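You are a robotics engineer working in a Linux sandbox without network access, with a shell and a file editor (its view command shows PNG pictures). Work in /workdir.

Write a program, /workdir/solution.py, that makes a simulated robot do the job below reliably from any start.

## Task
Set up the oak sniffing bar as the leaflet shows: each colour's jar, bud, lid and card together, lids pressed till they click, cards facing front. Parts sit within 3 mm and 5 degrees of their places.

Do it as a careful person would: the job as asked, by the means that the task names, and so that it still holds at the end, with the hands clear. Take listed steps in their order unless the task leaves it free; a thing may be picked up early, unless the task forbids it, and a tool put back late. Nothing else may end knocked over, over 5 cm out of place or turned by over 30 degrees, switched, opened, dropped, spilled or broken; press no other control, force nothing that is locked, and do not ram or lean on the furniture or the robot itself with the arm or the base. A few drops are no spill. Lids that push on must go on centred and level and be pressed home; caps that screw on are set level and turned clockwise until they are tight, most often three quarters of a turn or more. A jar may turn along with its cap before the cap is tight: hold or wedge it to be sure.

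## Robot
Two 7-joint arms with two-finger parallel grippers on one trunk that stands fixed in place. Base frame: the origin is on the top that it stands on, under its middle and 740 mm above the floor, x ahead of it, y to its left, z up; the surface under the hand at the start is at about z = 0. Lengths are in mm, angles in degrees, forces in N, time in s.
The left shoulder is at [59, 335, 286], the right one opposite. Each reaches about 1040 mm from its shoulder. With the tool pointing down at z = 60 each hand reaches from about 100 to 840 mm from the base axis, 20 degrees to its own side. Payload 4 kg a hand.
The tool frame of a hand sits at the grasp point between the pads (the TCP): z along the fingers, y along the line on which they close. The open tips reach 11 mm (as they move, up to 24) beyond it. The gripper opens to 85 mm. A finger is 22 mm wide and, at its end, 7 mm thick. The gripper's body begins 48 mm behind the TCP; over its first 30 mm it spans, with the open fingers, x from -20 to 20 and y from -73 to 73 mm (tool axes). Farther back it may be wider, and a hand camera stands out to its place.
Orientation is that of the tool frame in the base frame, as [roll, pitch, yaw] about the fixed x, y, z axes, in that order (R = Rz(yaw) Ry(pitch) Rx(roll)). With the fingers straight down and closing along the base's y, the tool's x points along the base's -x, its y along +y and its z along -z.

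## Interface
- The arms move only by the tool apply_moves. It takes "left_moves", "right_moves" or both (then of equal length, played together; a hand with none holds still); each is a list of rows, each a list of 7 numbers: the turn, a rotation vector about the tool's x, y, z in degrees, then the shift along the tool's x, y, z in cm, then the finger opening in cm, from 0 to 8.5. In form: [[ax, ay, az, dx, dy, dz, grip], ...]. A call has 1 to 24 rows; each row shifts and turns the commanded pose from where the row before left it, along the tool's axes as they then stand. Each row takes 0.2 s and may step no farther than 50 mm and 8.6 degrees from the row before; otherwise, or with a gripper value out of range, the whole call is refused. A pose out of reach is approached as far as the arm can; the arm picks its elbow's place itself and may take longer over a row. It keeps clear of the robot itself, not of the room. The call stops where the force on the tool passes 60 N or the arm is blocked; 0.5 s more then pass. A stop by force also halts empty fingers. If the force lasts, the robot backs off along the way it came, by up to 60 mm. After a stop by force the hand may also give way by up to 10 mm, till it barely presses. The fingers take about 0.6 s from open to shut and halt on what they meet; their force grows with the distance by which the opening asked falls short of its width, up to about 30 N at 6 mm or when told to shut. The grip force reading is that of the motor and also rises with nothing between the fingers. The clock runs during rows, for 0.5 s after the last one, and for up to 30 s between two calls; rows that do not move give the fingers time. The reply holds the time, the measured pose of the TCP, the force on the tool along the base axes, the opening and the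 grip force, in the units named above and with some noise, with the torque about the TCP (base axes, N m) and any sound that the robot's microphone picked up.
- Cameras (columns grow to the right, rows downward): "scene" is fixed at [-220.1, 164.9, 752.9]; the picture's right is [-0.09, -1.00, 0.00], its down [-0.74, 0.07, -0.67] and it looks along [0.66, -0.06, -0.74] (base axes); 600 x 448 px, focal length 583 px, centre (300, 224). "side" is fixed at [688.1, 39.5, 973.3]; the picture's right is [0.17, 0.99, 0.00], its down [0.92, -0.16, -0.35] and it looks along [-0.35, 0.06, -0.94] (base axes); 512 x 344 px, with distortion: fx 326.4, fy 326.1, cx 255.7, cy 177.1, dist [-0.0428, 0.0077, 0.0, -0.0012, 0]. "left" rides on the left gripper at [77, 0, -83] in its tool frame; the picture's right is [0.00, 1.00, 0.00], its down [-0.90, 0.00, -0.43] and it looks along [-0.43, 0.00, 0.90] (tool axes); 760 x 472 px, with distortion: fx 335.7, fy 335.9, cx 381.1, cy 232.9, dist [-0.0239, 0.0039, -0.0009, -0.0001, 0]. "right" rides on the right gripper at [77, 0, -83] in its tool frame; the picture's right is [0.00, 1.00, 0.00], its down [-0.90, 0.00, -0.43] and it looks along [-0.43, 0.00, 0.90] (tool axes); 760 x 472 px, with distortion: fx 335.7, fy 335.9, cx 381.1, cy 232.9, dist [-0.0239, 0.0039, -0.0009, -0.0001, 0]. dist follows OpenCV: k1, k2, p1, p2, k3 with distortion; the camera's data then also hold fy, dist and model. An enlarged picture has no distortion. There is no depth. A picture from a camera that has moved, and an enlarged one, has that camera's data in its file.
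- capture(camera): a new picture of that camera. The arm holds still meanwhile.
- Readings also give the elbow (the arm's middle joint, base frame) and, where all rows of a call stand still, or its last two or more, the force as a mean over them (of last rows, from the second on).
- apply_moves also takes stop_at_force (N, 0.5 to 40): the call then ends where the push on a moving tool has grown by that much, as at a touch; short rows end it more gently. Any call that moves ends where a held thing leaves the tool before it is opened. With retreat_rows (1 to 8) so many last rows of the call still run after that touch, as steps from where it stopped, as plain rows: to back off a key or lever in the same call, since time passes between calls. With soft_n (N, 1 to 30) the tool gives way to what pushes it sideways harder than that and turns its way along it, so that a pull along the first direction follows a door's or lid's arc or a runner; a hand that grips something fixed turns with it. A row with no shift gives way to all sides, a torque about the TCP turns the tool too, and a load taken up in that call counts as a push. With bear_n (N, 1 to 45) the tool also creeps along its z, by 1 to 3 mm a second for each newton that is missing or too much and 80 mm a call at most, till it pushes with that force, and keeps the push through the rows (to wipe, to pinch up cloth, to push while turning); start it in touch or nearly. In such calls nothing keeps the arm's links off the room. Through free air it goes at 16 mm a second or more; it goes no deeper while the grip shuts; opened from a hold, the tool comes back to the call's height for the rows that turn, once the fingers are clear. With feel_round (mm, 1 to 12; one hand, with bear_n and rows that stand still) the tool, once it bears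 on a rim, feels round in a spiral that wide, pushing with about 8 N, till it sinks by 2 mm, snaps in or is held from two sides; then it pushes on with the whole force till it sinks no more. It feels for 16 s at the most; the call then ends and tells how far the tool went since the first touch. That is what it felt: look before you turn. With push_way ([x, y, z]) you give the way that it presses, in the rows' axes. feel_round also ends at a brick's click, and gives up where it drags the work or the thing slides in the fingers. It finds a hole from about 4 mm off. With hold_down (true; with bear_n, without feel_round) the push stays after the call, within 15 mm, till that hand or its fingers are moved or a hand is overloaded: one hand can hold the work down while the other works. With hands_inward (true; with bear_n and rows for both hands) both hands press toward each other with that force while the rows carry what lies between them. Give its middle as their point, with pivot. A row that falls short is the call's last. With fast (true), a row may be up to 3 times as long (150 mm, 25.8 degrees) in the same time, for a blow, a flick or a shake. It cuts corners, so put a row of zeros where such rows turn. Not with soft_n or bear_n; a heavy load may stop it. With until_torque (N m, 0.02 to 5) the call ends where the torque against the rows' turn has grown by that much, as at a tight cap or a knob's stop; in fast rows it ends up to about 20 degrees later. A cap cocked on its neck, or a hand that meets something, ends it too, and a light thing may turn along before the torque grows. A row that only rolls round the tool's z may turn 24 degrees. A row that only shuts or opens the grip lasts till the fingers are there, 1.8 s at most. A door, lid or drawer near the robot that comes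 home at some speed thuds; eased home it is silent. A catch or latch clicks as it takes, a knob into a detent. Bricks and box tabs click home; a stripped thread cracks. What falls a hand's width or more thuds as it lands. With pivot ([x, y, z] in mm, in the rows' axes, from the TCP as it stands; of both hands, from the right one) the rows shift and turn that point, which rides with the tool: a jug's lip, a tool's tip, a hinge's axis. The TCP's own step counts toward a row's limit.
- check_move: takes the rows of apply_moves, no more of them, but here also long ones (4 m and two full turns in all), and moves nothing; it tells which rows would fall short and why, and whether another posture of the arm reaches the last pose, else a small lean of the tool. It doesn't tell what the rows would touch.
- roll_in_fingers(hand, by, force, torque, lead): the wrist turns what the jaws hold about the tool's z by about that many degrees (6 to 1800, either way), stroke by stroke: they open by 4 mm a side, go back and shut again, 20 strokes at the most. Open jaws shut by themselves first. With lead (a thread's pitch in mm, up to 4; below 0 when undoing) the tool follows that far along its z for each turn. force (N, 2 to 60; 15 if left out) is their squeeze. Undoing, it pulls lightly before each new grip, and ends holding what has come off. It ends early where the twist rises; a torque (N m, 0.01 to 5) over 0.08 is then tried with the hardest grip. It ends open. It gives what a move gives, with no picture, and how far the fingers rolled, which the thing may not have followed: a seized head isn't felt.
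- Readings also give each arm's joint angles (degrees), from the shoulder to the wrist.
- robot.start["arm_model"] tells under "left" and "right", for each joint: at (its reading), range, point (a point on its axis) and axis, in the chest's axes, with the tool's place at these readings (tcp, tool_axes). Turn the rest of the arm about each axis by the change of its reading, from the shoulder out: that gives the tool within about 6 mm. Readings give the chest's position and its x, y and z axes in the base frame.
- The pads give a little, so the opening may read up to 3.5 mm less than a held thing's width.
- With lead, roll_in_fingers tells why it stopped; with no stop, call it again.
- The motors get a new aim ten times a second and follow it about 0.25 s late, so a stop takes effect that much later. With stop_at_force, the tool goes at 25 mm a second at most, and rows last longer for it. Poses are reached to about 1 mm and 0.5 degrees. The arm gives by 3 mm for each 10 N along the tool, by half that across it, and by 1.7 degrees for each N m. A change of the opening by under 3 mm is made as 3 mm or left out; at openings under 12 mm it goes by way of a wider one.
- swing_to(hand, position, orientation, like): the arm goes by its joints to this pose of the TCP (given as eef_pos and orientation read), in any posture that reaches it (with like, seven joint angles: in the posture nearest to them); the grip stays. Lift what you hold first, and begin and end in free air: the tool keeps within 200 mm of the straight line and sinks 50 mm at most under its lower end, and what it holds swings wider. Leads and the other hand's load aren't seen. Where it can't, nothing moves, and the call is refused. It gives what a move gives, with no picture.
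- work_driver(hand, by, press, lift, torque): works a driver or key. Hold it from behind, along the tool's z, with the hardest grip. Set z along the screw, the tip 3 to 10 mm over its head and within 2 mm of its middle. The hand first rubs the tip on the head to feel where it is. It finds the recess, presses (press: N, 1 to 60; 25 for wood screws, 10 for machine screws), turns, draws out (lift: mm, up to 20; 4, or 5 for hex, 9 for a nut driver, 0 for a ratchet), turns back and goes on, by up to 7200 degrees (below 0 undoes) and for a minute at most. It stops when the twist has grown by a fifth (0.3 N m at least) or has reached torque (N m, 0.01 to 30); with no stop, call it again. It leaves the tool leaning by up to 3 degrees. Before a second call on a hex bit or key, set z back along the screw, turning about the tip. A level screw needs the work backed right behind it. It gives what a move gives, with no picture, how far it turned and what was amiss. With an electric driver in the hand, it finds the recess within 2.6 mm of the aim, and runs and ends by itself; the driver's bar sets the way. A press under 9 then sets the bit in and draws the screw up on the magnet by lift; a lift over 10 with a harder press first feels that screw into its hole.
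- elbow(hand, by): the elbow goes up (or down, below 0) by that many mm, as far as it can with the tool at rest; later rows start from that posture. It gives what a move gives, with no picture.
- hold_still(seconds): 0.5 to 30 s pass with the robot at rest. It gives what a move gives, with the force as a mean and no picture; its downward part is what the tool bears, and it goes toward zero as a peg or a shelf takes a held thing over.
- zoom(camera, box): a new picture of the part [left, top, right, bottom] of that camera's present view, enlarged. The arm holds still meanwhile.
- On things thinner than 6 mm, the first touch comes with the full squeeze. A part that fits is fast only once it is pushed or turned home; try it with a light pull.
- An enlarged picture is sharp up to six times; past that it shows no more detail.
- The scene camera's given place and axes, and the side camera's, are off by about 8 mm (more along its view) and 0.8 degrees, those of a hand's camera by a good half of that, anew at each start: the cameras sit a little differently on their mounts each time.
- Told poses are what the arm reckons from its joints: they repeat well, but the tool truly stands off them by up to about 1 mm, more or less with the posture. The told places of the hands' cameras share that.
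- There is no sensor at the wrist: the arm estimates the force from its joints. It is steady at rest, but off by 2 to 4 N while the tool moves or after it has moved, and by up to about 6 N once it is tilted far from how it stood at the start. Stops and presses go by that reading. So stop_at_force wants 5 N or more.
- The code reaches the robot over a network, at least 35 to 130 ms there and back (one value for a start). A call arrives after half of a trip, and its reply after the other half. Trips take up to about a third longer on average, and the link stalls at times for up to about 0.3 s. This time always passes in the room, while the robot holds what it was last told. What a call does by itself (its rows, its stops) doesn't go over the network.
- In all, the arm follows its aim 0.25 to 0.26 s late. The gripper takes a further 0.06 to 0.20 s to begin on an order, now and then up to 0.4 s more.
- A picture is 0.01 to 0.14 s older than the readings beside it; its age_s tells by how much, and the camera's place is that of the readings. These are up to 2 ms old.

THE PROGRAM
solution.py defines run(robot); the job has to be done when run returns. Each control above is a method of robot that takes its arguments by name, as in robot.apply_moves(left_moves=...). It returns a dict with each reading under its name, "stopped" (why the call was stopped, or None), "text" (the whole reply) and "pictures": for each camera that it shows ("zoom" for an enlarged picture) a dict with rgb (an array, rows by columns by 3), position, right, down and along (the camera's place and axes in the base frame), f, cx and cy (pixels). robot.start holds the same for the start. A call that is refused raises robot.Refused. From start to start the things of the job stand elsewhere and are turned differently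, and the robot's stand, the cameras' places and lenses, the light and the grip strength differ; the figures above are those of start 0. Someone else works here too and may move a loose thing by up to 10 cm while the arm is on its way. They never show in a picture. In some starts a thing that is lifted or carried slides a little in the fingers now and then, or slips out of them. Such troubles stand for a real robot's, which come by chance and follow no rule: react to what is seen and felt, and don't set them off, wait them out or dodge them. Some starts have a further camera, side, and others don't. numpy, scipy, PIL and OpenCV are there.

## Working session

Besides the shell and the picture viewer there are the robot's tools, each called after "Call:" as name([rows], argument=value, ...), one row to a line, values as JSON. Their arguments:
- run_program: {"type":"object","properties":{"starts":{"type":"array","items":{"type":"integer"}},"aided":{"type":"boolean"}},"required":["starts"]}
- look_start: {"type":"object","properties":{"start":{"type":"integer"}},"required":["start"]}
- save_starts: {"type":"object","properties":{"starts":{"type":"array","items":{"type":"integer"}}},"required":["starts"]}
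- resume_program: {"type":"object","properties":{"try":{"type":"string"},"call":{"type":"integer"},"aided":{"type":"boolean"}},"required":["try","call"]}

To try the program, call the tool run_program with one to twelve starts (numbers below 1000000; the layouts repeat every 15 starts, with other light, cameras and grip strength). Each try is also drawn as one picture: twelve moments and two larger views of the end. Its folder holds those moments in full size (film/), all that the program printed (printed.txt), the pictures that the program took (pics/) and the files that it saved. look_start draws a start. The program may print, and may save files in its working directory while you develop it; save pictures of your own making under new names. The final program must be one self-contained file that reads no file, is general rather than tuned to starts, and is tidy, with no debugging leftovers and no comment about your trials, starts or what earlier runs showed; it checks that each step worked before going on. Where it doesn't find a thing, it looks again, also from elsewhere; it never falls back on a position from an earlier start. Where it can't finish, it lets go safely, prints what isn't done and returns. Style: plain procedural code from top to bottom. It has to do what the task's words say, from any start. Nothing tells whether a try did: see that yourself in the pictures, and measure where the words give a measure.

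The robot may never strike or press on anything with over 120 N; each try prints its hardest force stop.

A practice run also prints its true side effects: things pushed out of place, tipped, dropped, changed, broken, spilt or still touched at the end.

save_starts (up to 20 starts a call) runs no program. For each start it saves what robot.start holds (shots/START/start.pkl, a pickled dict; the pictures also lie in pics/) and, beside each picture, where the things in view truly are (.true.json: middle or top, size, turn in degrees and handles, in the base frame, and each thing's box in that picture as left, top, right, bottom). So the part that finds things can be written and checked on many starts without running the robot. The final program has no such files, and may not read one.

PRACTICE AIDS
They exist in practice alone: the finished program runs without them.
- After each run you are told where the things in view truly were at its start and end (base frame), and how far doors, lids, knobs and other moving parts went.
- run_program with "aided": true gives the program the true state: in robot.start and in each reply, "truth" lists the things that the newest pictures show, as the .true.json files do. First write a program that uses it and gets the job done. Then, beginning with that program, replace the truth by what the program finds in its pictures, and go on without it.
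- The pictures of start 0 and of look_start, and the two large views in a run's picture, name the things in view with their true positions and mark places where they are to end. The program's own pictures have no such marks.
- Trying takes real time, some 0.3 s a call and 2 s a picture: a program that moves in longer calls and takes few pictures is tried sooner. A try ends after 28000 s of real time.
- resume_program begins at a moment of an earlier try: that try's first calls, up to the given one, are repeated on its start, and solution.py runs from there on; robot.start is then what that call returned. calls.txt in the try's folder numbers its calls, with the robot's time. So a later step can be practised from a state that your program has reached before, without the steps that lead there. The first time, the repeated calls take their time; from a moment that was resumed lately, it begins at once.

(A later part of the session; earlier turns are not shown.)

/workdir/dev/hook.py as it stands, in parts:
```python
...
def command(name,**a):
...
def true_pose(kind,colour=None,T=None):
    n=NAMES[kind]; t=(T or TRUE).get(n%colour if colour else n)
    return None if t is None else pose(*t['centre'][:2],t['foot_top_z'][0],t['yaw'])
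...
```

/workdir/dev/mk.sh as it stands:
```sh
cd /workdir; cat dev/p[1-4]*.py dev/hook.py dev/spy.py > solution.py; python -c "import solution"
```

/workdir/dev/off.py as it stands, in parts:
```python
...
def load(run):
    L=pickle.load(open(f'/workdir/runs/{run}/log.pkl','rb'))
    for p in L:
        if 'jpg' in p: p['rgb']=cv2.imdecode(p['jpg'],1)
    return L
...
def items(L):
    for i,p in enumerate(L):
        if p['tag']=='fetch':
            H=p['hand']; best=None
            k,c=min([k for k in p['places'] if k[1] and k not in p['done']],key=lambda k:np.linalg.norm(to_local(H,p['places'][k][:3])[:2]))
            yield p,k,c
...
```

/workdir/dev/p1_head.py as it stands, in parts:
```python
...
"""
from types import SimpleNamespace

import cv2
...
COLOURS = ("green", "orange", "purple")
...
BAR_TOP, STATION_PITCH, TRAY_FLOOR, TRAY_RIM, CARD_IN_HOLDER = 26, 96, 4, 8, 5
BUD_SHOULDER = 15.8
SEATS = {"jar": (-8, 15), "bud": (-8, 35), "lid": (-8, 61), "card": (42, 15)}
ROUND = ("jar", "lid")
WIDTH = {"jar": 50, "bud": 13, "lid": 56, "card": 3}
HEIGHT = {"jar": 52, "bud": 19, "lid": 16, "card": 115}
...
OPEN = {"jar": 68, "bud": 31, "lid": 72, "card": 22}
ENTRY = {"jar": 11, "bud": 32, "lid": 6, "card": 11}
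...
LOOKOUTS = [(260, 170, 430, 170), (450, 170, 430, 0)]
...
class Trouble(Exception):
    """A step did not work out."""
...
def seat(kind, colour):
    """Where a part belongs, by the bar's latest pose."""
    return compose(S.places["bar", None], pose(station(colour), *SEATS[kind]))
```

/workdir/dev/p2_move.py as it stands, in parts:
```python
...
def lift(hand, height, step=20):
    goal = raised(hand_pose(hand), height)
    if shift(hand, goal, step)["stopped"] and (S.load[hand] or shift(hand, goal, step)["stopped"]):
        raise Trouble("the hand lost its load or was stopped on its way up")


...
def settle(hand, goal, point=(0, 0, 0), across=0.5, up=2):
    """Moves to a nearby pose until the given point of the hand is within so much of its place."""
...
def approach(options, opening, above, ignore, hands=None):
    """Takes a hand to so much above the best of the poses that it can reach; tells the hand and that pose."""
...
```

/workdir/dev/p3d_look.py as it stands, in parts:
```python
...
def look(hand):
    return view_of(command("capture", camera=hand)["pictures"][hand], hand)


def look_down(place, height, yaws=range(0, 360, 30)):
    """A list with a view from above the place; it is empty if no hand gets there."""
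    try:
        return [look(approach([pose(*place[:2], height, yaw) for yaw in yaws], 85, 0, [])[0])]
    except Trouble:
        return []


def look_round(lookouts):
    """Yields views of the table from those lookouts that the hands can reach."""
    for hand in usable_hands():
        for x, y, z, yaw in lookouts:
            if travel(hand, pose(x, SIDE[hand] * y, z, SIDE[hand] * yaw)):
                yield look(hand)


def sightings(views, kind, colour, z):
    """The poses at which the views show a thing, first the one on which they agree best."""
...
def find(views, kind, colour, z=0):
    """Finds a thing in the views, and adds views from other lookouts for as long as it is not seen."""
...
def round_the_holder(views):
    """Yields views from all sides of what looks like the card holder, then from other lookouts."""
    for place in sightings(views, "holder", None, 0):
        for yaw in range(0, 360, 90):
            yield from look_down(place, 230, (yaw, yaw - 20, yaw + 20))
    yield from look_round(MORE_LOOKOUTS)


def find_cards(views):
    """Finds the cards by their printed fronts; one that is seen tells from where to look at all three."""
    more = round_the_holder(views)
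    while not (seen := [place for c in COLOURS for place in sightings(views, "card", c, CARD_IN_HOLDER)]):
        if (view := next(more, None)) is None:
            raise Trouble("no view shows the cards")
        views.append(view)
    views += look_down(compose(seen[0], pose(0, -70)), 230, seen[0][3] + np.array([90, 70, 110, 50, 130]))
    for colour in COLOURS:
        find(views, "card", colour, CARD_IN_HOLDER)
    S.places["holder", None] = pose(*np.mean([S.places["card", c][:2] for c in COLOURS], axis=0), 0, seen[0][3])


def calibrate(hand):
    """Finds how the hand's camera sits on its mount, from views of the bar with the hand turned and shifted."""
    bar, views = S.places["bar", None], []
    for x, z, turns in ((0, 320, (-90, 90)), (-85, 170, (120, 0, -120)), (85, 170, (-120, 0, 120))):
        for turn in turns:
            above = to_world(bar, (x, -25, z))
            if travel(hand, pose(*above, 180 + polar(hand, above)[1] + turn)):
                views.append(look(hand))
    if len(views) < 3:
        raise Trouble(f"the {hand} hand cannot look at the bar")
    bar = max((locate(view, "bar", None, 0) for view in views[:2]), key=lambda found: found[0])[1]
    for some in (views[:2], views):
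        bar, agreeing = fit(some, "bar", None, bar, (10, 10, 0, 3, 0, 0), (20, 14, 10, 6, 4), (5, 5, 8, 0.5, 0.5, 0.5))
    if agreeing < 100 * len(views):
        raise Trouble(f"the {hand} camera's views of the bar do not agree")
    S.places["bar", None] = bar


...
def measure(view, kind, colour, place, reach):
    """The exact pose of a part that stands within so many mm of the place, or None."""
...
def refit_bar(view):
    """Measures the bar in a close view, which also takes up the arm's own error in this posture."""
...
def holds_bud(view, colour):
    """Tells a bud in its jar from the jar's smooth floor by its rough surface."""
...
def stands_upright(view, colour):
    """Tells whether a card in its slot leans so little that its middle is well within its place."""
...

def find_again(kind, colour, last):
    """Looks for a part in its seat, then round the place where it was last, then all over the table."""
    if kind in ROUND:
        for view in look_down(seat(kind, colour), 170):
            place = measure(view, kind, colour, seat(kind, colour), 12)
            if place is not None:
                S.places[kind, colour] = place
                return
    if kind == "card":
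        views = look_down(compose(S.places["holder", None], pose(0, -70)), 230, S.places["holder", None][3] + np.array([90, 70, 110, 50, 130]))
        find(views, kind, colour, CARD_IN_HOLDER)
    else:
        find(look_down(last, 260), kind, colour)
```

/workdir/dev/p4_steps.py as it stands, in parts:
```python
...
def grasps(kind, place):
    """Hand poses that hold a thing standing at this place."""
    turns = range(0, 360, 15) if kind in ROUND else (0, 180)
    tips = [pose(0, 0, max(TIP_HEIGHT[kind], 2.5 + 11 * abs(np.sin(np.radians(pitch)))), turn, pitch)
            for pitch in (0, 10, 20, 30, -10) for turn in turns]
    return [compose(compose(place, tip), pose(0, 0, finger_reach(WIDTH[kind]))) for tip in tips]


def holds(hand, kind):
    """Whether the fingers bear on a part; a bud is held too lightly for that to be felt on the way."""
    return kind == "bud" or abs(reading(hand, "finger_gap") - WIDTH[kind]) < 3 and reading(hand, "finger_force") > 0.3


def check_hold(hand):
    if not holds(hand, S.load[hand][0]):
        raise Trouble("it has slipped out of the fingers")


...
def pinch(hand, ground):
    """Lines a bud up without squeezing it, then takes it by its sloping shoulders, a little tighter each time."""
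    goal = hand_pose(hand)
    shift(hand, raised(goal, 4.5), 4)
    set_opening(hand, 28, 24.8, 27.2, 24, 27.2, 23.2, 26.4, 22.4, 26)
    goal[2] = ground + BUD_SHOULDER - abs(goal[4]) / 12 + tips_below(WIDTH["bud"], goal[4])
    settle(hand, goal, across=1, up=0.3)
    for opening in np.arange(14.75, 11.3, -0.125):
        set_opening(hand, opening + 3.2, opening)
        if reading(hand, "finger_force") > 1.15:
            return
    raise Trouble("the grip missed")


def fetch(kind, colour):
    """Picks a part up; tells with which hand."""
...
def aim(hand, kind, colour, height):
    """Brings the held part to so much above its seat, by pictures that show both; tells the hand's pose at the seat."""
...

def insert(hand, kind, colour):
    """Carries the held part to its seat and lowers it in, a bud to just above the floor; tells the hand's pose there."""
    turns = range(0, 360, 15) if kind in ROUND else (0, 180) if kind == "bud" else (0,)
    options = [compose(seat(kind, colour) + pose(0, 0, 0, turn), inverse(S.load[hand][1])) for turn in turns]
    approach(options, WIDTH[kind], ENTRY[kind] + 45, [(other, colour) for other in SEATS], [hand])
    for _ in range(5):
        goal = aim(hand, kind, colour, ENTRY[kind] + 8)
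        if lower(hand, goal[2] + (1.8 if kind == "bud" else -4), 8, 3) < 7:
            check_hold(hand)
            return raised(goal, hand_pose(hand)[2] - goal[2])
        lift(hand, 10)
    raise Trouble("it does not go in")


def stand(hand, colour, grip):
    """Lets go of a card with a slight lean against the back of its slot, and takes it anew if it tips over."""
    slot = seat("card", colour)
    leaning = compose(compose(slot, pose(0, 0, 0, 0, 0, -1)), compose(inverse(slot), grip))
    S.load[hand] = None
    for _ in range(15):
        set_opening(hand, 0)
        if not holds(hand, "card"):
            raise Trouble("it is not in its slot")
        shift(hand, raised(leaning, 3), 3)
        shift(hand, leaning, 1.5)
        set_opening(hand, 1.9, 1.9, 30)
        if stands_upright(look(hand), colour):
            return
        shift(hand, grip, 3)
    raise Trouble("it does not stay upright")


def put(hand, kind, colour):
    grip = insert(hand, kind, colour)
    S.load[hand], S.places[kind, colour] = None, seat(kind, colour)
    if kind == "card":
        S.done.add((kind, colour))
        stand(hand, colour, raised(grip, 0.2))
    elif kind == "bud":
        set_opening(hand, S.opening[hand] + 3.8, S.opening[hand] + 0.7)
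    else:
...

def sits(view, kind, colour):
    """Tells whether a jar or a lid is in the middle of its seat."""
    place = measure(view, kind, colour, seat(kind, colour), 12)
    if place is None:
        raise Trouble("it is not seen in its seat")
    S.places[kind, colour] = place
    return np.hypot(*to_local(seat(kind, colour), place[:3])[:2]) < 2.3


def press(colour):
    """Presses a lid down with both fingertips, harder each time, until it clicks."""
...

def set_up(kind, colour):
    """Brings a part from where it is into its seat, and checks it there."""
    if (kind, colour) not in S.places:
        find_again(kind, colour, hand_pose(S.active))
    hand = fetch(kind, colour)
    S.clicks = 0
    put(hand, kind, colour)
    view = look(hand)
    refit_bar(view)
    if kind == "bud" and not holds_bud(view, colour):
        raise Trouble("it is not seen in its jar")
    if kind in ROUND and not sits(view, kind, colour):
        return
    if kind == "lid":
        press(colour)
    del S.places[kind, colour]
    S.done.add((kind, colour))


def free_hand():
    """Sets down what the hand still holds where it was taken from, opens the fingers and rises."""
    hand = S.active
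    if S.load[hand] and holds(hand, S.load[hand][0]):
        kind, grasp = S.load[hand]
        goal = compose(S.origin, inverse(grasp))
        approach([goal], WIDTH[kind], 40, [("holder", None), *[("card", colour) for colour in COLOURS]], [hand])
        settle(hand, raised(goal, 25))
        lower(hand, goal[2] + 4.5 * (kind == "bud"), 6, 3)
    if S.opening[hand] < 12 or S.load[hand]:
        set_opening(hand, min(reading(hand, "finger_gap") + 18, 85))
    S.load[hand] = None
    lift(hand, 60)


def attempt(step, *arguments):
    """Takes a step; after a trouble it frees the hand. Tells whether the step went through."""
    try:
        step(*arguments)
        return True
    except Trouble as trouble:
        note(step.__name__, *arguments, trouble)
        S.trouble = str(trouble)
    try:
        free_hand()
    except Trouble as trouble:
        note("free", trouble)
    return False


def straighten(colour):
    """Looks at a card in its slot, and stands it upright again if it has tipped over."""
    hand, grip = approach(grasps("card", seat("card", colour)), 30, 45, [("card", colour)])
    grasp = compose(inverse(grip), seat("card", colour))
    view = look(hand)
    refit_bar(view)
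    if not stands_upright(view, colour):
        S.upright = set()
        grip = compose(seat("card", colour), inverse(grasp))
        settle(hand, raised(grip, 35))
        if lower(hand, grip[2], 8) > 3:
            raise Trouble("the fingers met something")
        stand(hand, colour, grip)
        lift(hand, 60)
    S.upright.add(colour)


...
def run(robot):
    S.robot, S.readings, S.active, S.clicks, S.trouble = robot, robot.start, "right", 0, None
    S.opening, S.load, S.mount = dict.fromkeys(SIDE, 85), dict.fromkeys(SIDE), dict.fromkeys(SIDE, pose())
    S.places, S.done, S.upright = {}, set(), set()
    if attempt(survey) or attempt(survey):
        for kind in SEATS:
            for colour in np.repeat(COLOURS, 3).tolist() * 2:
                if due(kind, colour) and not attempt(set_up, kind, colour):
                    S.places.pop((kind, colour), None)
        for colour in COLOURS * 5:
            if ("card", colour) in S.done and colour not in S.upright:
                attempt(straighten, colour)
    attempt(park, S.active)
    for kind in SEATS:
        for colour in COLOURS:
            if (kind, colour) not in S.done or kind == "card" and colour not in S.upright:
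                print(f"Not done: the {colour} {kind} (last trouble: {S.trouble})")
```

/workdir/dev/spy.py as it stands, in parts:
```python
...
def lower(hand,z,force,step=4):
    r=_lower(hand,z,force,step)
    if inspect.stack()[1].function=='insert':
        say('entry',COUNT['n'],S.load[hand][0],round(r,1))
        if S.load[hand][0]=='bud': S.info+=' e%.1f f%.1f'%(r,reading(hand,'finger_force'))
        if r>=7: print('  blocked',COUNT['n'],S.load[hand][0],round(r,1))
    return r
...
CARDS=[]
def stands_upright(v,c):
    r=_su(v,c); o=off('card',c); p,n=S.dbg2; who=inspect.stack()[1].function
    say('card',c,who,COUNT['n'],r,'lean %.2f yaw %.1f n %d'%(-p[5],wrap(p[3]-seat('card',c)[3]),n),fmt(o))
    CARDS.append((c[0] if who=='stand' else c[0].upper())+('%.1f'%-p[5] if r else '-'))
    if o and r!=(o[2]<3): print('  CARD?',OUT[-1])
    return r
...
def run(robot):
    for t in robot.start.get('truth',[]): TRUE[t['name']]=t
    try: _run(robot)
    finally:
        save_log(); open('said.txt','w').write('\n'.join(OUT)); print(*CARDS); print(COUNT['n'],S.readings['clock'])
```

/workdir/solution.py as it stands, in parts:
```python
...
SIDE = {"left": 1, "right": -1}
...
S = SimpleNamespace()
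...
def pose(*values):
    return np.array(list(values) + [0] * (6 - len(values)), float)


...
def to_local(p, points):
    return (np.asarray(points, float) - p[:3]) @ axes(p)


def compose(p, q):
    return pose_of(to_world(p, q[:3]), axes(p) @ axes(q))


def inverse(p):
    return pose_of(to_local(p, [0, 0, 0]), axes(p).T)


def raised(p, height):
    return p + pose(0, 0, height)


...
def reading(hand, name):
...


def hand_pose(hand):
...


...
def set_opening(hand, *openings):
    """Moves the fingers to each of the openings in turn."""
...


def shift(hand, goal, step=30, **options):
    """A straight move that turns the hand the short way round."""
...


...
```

View /tmp/o.png

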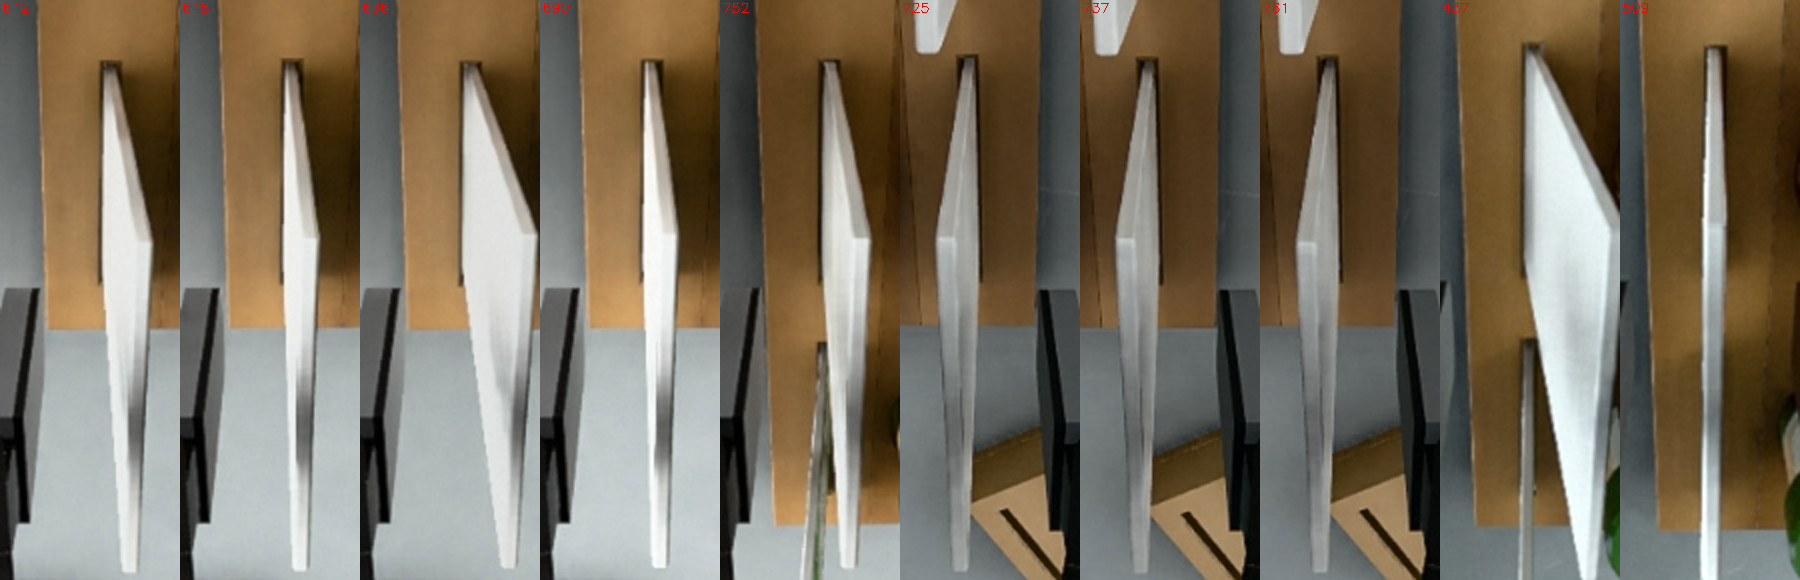

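```bash
cd /workdir && sed -n 622,632p runs/057_start12/trace.txt | sed 's/ q\[.*\]//' | cut -c1-150; cat > dev/x4.py <<'EOF'

def run(robot):
    S.robot,S.readings,S.clicks=robot,robot.start,0
    S.opening={'right':0,'left':85}; S.load=dict.fromkeys(SIDE); S.places={}; S.done=set(); S.active=h='right'; S.mount=dict.fromkeys(SIDE,pose())
    def T(tag=''):
        S.tag=tag; r=command('capture',camera=h); t=TRUE['green name card']
        return '%.0f/%d'%(to_local(true_pose('bar'),t['centre'])[1]-42,t['tilt'])
    rng=np.random.default_rng(2)
    Z=pose(308.5,-24.0,125.9,143.9,0,0.1); foot=compose(Z,pose(0,0,-112.6,180))
    for i in range(160):
        x,y,yaw,tilt,pitch=rng.uniform((0,-.9,-.6,.6,0),(0,.9,.6,1.6,0)); z=rng.uniform(-.9,.5); two=i%4
        goal=compose(compose(foot,pose(x,y,0,yaw,pitch,-tilt)),pose(0,0,112.6,180))
        shift(h,raised(goal,3),3); shift(h,raised(goal,z),1.5)
        F=to_local(foot*(0,0,0,1,0,0),reading(h,'ft_force')); P=compose(inverse(foot),compose(hand_pose(h),pose(0,0,-112.6,180)))
        if two==0: set_opening(h,1.9,1.9,30)
        elif two==1: set_opening(h,1.9); set_opening(h,30)
        elif two==2: set_opening(h,30)
        else: set_opening(h,1.9); shift(h,raised(goal,z-.6),1.5); set_opening(h,30)
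        b=T('%d open'%i)
        print(i,*np.round([y,yaw,tilt,z,two,*P[[1,2,3,5]],*F],2),b.replace('/',' '),file=open('res.txt','a'))
        shift(h,Z,3); set_opening(h,0)
EOF
cat dev/p[1-4]*.py dev/hook.py dev/x4.py > solution.py
cat > /tmp/e.py <<'EOF'
import sys,numpy as np
R=np.loadtxt(sys.argv[1]); ok=R[:,-1]<3
print('all',ok.mean(),'front falls',((R[:,-2]<0)&~ok).mean())
for k in np.unique(R[:,5]): print('kind',k,ok[R[:,5]==k].mean().round(2),(R[:,5]==k).sum())
for n,j in dict(y=1,yaw=2,tilt=3,z=4,Py=6,Pz=7,Pyaw=8,Proll=9,Fy=11,Fz=12).items():
    o=np.argsort(R[:,j]); print(n,' '.join('%.2f:%.2f'%(R[p,j].mean(),ok[p].mean()) for p in np.array_split(o,6)))
EOF
```

```text
622 set_opening<fetch<fetch<set_up r [ 593.8 -283.2  115.8  131.9    0.3   -0.2] gap 2.8/20.8 ask 0.0 F[-0.8, -1.2, 2.0]   
623 shift<lift<fetch<fetch r [ 594.1 -283.6  156.5  131.9    0.3   -0.3] gap 2.8/21.0 ask 0.0 F[0.5, -0.7, -1.2]   
624 approach<insert<put<set_up r [ 594.1 -283.6  156.5  131.9    0.3   -0.3] gap 2.8/21.0 ask 0.0 F[0.5, -0.7, -1.2]   every row is in reach
625 follow<approach<insert<put r [308.5 -23.7 183.2 144.    0.   -0.1] gap 2.8/21.2 ask 0.0 F[0.1, -0.6, 1.7]   
626 look<aim<insert<put r [308.5 -23.7 183.2 144.    0.   -0.1] gap 2.8/21.2 ask 0.0 F[0.1, -0.6, 1.7]   
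627 shift<settle<aim<insert r [308.2 -23.5 145.6 143.5   0.5   0.1] gap 2.8/20.9 ask 0.0 F[-1.2, -0.8, 2.0]   
628 shift<settle<aim<insert r [307.9 -23.4 146.9 144.    0.5  -0. ] gap 2.8/21.3 ask 0.0 F[-0.9, -0.5, 1.4]   
629 shift<settle<aim<insert r [309.  -23.9 145.5 144.    0.5   0.1] gap 2.8/20.8 ask 0.0 F[-1.0, -0.1, 1.7]   
630 look<aim<insert<put r [309.  -23.9 145.5 144.    0.5   0.1] gap 2.8/20.8 ask 0.0 F[-1.0, -0.1, 1.7]   
631 shift<lower<lower<insert r [309.6 -23.3 125.8 143.9   0.5   0.1] gap 2.8/21.4 ask 0.0 F[-2.1, -2.1, 7.1]   
632 set_opening<stand<put<set_up r [309.7 -23.3 125.8 143.9   0.4   0.1] gap 2.8/20.7 ask 0.0 F[-2.0, -2.1, 7.4]   
```

Call:
resume_program(try="057_start12", call=631, aided=true)

```text
start 12: the program ran to its end; ended at 1973 s after 1080 calls; force stops 0; side effects: sb card green is still touched; picture: runs/061_start12/film.png
truly, at the start (base frame, mm): oak jar bar middle [361.0, -114.0, 14.0], turned -36.0 degrees; green sniffing jar middle [79.0, -85.0, 26.0], turned -8.0 degrees; green bud middle [543.0, -400.0, 14.0], turned 29.0 degrees; green name card middle [594.0, -282.0, 63.0], turned -48.0 degrees; orange sniffing jar middle [185.0, 56.0, 26.0], turned -37.0 degrees; orange bud middle [483.0, -325.0, 14.0], turned 43.0 degrees; orange name card middle [623.0, -257.0, 63.0], turned -48.0 degrees; purple sniffing jar middle [154.0, -33.0, 26.0], turned -39.0 degrees; purple bud middle [513.0, -362.0, 14.0], turned 57.0 degrees; purple name card middle [566.0, -307.0, 63.0], turned -48.0 degrees; green lens lid middle [265.0, 129.0, 8.0], turned -40.0 degrees; orange lens lid middle [66.0, 112.0, 8.0], turned -43.0 degrees; purple lens lid middle [134.0, 160.0, 8.0], turned -63.0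 degrees; leaflet middle [588.0, 43.0, 133.0], turned -55.0 degrees; sample tray middle [513.0, -363.0, 4.0], turned -51.0 degrees; card holder middle [594.0, -283.0, 13.0], turned -48.0 degrees
truly, at the end (base frame, mm): oak jar bar middle [361.0, -114.0, 14.0], turned -36.0 degrees; green sniffing jar middle [279.0, -64.0, 41.0], turned 144.0 degrees; green bud middle [280.0, -65.0, 45.0], turned -39.0 degrees; green name card middle [308.0, -23.0, 73.0], turned -36.0 degrees; orange sniffing jar middle [356.0, -120.0, 41.0], turned 120.0 degrees; orange bud middle [357.0, -121.0, 45.0], turned -37.0 degrees; orange name card middle [623.0, -256.0, 63.0], turned -48.0 degrees; purple sniffing jar middle [434.0, -176.0, 41.0], turned 105.0 degrees; purple bud middle [435.0, -177.0, 45.0], turned 147.0 degrees; purple name card middle [566.0, -307.0, 63.0], turned -48.0 degrees; green lens lid middle [279.0, -64.0, 69.0], turned -32.0 degrees; orange lens lid middle [356.0, -120.0, 69.0], turned -34.0 degrees; purple lens lid middle [134.0, 160.0, 8.0], turned -63.0 degrees; leaflet middle [588.0, 43.0, 133.0], turned -55.0 degrees; card holder middle [594.0, -283.0, 13.0], turned -48.0 degrees; sample tray middle [513.0, -363.0, 4.0], turned -51.0 degrees
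```

```bash
cd /workdir && python /tmp/e.py runs/061_start12/res.txt
```

```text
all 0.3 front falls 0.1375
kind 0.0 0.28 40
kind 1.0 0.32 40
kind 2.0 0.18 40
kind 3.0 0.42 40
y -0.75:0.19 -0.49:0.33 -0.23:0.19 -0.01:0.30 0.35:0.27 0.77:0.54
yaw -0.47:0.19 -0.30:0.15 -0.05:0.37 0.15:0.33 0.34:0.38 0.50:0.38
tilt 0.71:0.26 0.85:0.30 0.99:0.37 1.15:0.37 1.30:0.27 1.49:0.23
z -0.74:0.30 -0.54:0.37 -0.28:0.15 0.00:0.37 0.19:0.27 0.38:0.35
Py -0.52:0.22 -0.25:0.22 -0.05:0.26 0.13:0.22 0.41:0.58 0.75:0.31
Pz -0.27:0.30 0.11:0.41 0.29:0.26 0.46:0.30 0.69:0.27 1.04:0.27
Pyaw -0.60:0.19 -0.26:0.26 -0.11:0.30 0.16:0.41 0.34:0.35 0.53:0.31
Proll -1.55:0.26 -1.30:0.26 -1.16:0.33 -0.99:0.37 -0.83:0.31 -0.61:0.27
Fy -2.24:0.41 -1.42:0.37 -0.95:0.30 -0.57:0.26 -0.05:0.12 1.01:0.35
Fz 0.49:0.30 1.30:0.19 1.74:0.30 2.41:0.30 3.28:0.42 4.60:0.31
```

```bash
cd /workdir && python - <<'EOF'
def sub(f,a,b):
    s=open(f).read(); assert s.count(a)==1,(f,a,s.count(a)); open(f,'w').write(s.replace(a,b))
def between(f,a,b,new):
    s=open(f).read(); i=s.index(a); j=s.index(b,i) if b else len(s); open(f,'w').write(s[:i]+new+s[j:])
f='dev/p1_head.py'
sub(f,'BUD_SHOULDER = 15.8','BUD_SHOULDER = 17.5')
sub(f,'"bud": 13,','"bud": 11,')
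sub(f,'from types import SimpleNamespace\n','from contextlib import suppress\nfrom types import SimpleNamespace\n')
f='dev/p3d_look.py'
between(f,'def find_cards','def calibrate','''def find_cards(views):
    """Finds the cards in their holder by their printed fronts; one that is seen tells from where to look at all."""
    colours = [colour for colour in COLOURS if ("card", colour) not in S.done]
    for thing in [("holder", None)] + [("card", colour) for colour in colours]:
        S.places.pop(thing, None)
    more = round_the_holder(views)
    while not (seen := [place for c in colours for place in sightings(views, "card", c, CARD_IN_HOLDER)]):
        if (view := next(more, None)) is None:
            raise Trouble("no view shows the cards")
        views.append(view)
    views += look_down(compose(seen[0], pose(0, -70)), 230, seen[0][3] + np.array([90, 70, 110, 50, 130]))
    for colour in colours:
        find(views, "card", colour, CARD_IN_HOLDER)
    S.places["holder", None] = pose(*np.mean([S.places["card", c][:2] for c in colours], axis=0), 0, seen[0][3])


''')
between(f,'def find_again',None,'''def find_again(kind, colour):
    """Looks for a part in its seat, round the place where the hand last was, and then all over the table."""
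    views = look_down(hand_pose(S.active), 260)
    if kind == "card":
        return find_cards(views + list(look_round(LOOKOUTS)))
    for view in look_down(seat(kind, colour), 150):
        refit_bar(view)
        if kind == "bud" and holds_bud(view, colour):
            return S.done.add((kind, colour))
        if kind in ROUND and (place := measure(view, kind, colour, seat(kind, colour), 12)) is not None:
            S.places[kind, colour] = place
            return
    find(views, kind, colour)


''')
f='dev/p4_steps.py'
sub(f,'np.arange(14.75, 11.3, -0.125)','np.arange(13.25, 9.4, -0.125)')
between(f,'def insert','def sits','''def insert(hand, kind, colour):
    """Carries the held part to its seat and lowers it in, a bud to just above the floor; tells the hand's pose there."""
    turns = range(0, 360, 15) if kind in ROUND else (0, 180) if kind == "bud" else (0,)
    options = [compose(seat(kind, colour) + pose(0, 0, 0, turn), inverse(S.load[hand][1])) for turn in turns]
    approach(options, WIDTH[kind], ENTRY[kind] + 45, [(other, colour) for other in SEATS], [hand])
    for _ in range(5):
        goal = aim(hand, kind, colour, ENTRY[kind] + 8)
        if lower(hand, goal[2] + (3 if kind == "bud" else -4), 8, 3) < 7:
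            check_hold(hand)
            return raised(goal, 1.1 if kind == "bud" else hand_pose(hand)[2] - goal[2])
        lift(hand, 10)
    raise Trouble("it does not go in")


def let_go_of_bud(hand, grip):
    """The jar leaves the fingers little room to open, so they narrow again once they are off the bud."""
    settle(hand, grip, across=0.7, up=0.4)
    set_opening(hand, S.opening[hand] + 3.2)
    lift(hand, 3.5)
    set_opening(hand, S.opening[hand] - 3.2)


def let_go_of_card(hand, colour, grip, back):
    """Rests a card against the back of its slot with a slight lean, and eases the grip before it opens."""
    slot = seat("card", colour)
    leaning = compose(compose(slot, pose(0, back, 0, 0, 0, -1)), compose(inverse(slot), grip))
    shift(hand, raised(leaning, 3), 3)
    shift(hand, leaning, 1.5)
    set_opening(hand, 1.9)
    shift(hand, raised(leaning, -0.6), 1.5)
    set_opening(hand, 30)
    S.upright.clear()


def put(hand, kind, colour):
    grip = insert(hand, kind, colour)
    S.load[hand], S.places[kind, colour] = None, seat(kind, colour)
    if kind == "card":
        let_go_of_card(hand, colour, grip, 0.4)
    elif kind == "bud":
        let_go_of_bud(hand, grip)
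    else:
        set_opening(hand, OPEN[kind])
    lift(hand, 60)


def straighten(colour):
    """Looks at a card in its slot from the front, and stands it up anew for as long as it tips over."""
    hand, grip = approach(grasps("card", seat("card", colour)), 30, 45, [("card", colour)])
    grasp = compose(inverse(grip), seat("card", colour))
    for back in (0.8, 0, 0.4) * 5:
        shift(hand, compose(compose(seat("card", colour), pose(0, -18, 40)), inverse(grasp)))
        view = look(hand)
        refit_bar(view)
        if stands_upright(view, colour):
            return S.upright.add(colour)
        grip = compose(seat("card", colour), inverse(grasp))
        settle(hand, raised(grip, 35))
        if lower(hand, grip[2], 8) > 3:
            raise Trouble("the fingers met something")
        set_opening(hand, 0)
        if not holds(hand, "card"):
            S.done.remove(("card", colour))
            raise Trouble("it is not in its slot")
        let_go_of_card(hand, colour, raised(grip, hand_pose(hand)[2] - grip[2]), back)
        lift(hand, 40)
    raise Trouble("it does not stay upright")


''')
between(f,'def set_up','def attempt','''def set_up(kind, colour):
    """Brings a part from where it is into its seat, and checks it there."""
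    if (kind, colour) not in S.places:
        return find_again(kind, colour)
    hand = fetch(kind, colour)
    S.clicks = 0
    put(hand, kind, colour)
    view = look(hand)
    refit_bar(view)
    if kind == "bud" and not holds_bud(view, colour):
        raise Trouble("it is not seen in its jar")
    if kind in ROUND and not sits(view, kind, colour):
        return
    if kind == "lid":
        press(colour)
    del S.places[kind, colour]
    S.done.add((kind, colour))
    if kind == "card":
        straighten(colour)


def free_hand():
    """Sets down what the hand still holds, if it can where it was taken from, opens the fingers and rises."""
    hand = S.active
    if S.load[hand] and holds(hand, S.load[hand][0]):
        kind, grasp = S.load[hand]
        goal = compose(S.origin, inverse(grasp))
        with suppress(Trouble):
            approach([goal], WIDTH[kind], 40, [("holder", None), *[("card", colour) for colour in COLOURS]], [hand])
            settle(hand, raised(goal, 25))
        lower(hand, goal[2] + 3 * (kind == "bud"), 6, 3)
    if S.opening[hand] < 12 or S.load[hand]:
        set_opening(hand, min(reading(hand, "finger_gap") + 18, 85))
    S.load[hand] = None
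    lift(hand, 60)


''')
between(f,'def straighten(colour):\n    """Looks at a card in its slot, and stands it upright','def due','')
sub(f,'np.repeat(COLOURS, 3).tolist() * 2','np.repeat(COLOURS, 5).tolist() * 2')
f='dev/spy.py'
sub(f,"CARDS.append((c[0] if who=='stand' else c[0].upper())+('%.1f'%-p[5] if r else '-'))","CARDS.append(c[0]+'%.1f '%-p[5] if r else c[0])")
sub(f,"print(*CARDS)","print(''.join(CARDS))")
sub(f,"S.info+=' e%.1f f%.1f'%(r,reading(hand,'finger_force'))","S.info+=' f%.1f'%reading(hand,'finger_force')")
EOF
sh dev/mk.sh
```

```text
(no output)
```

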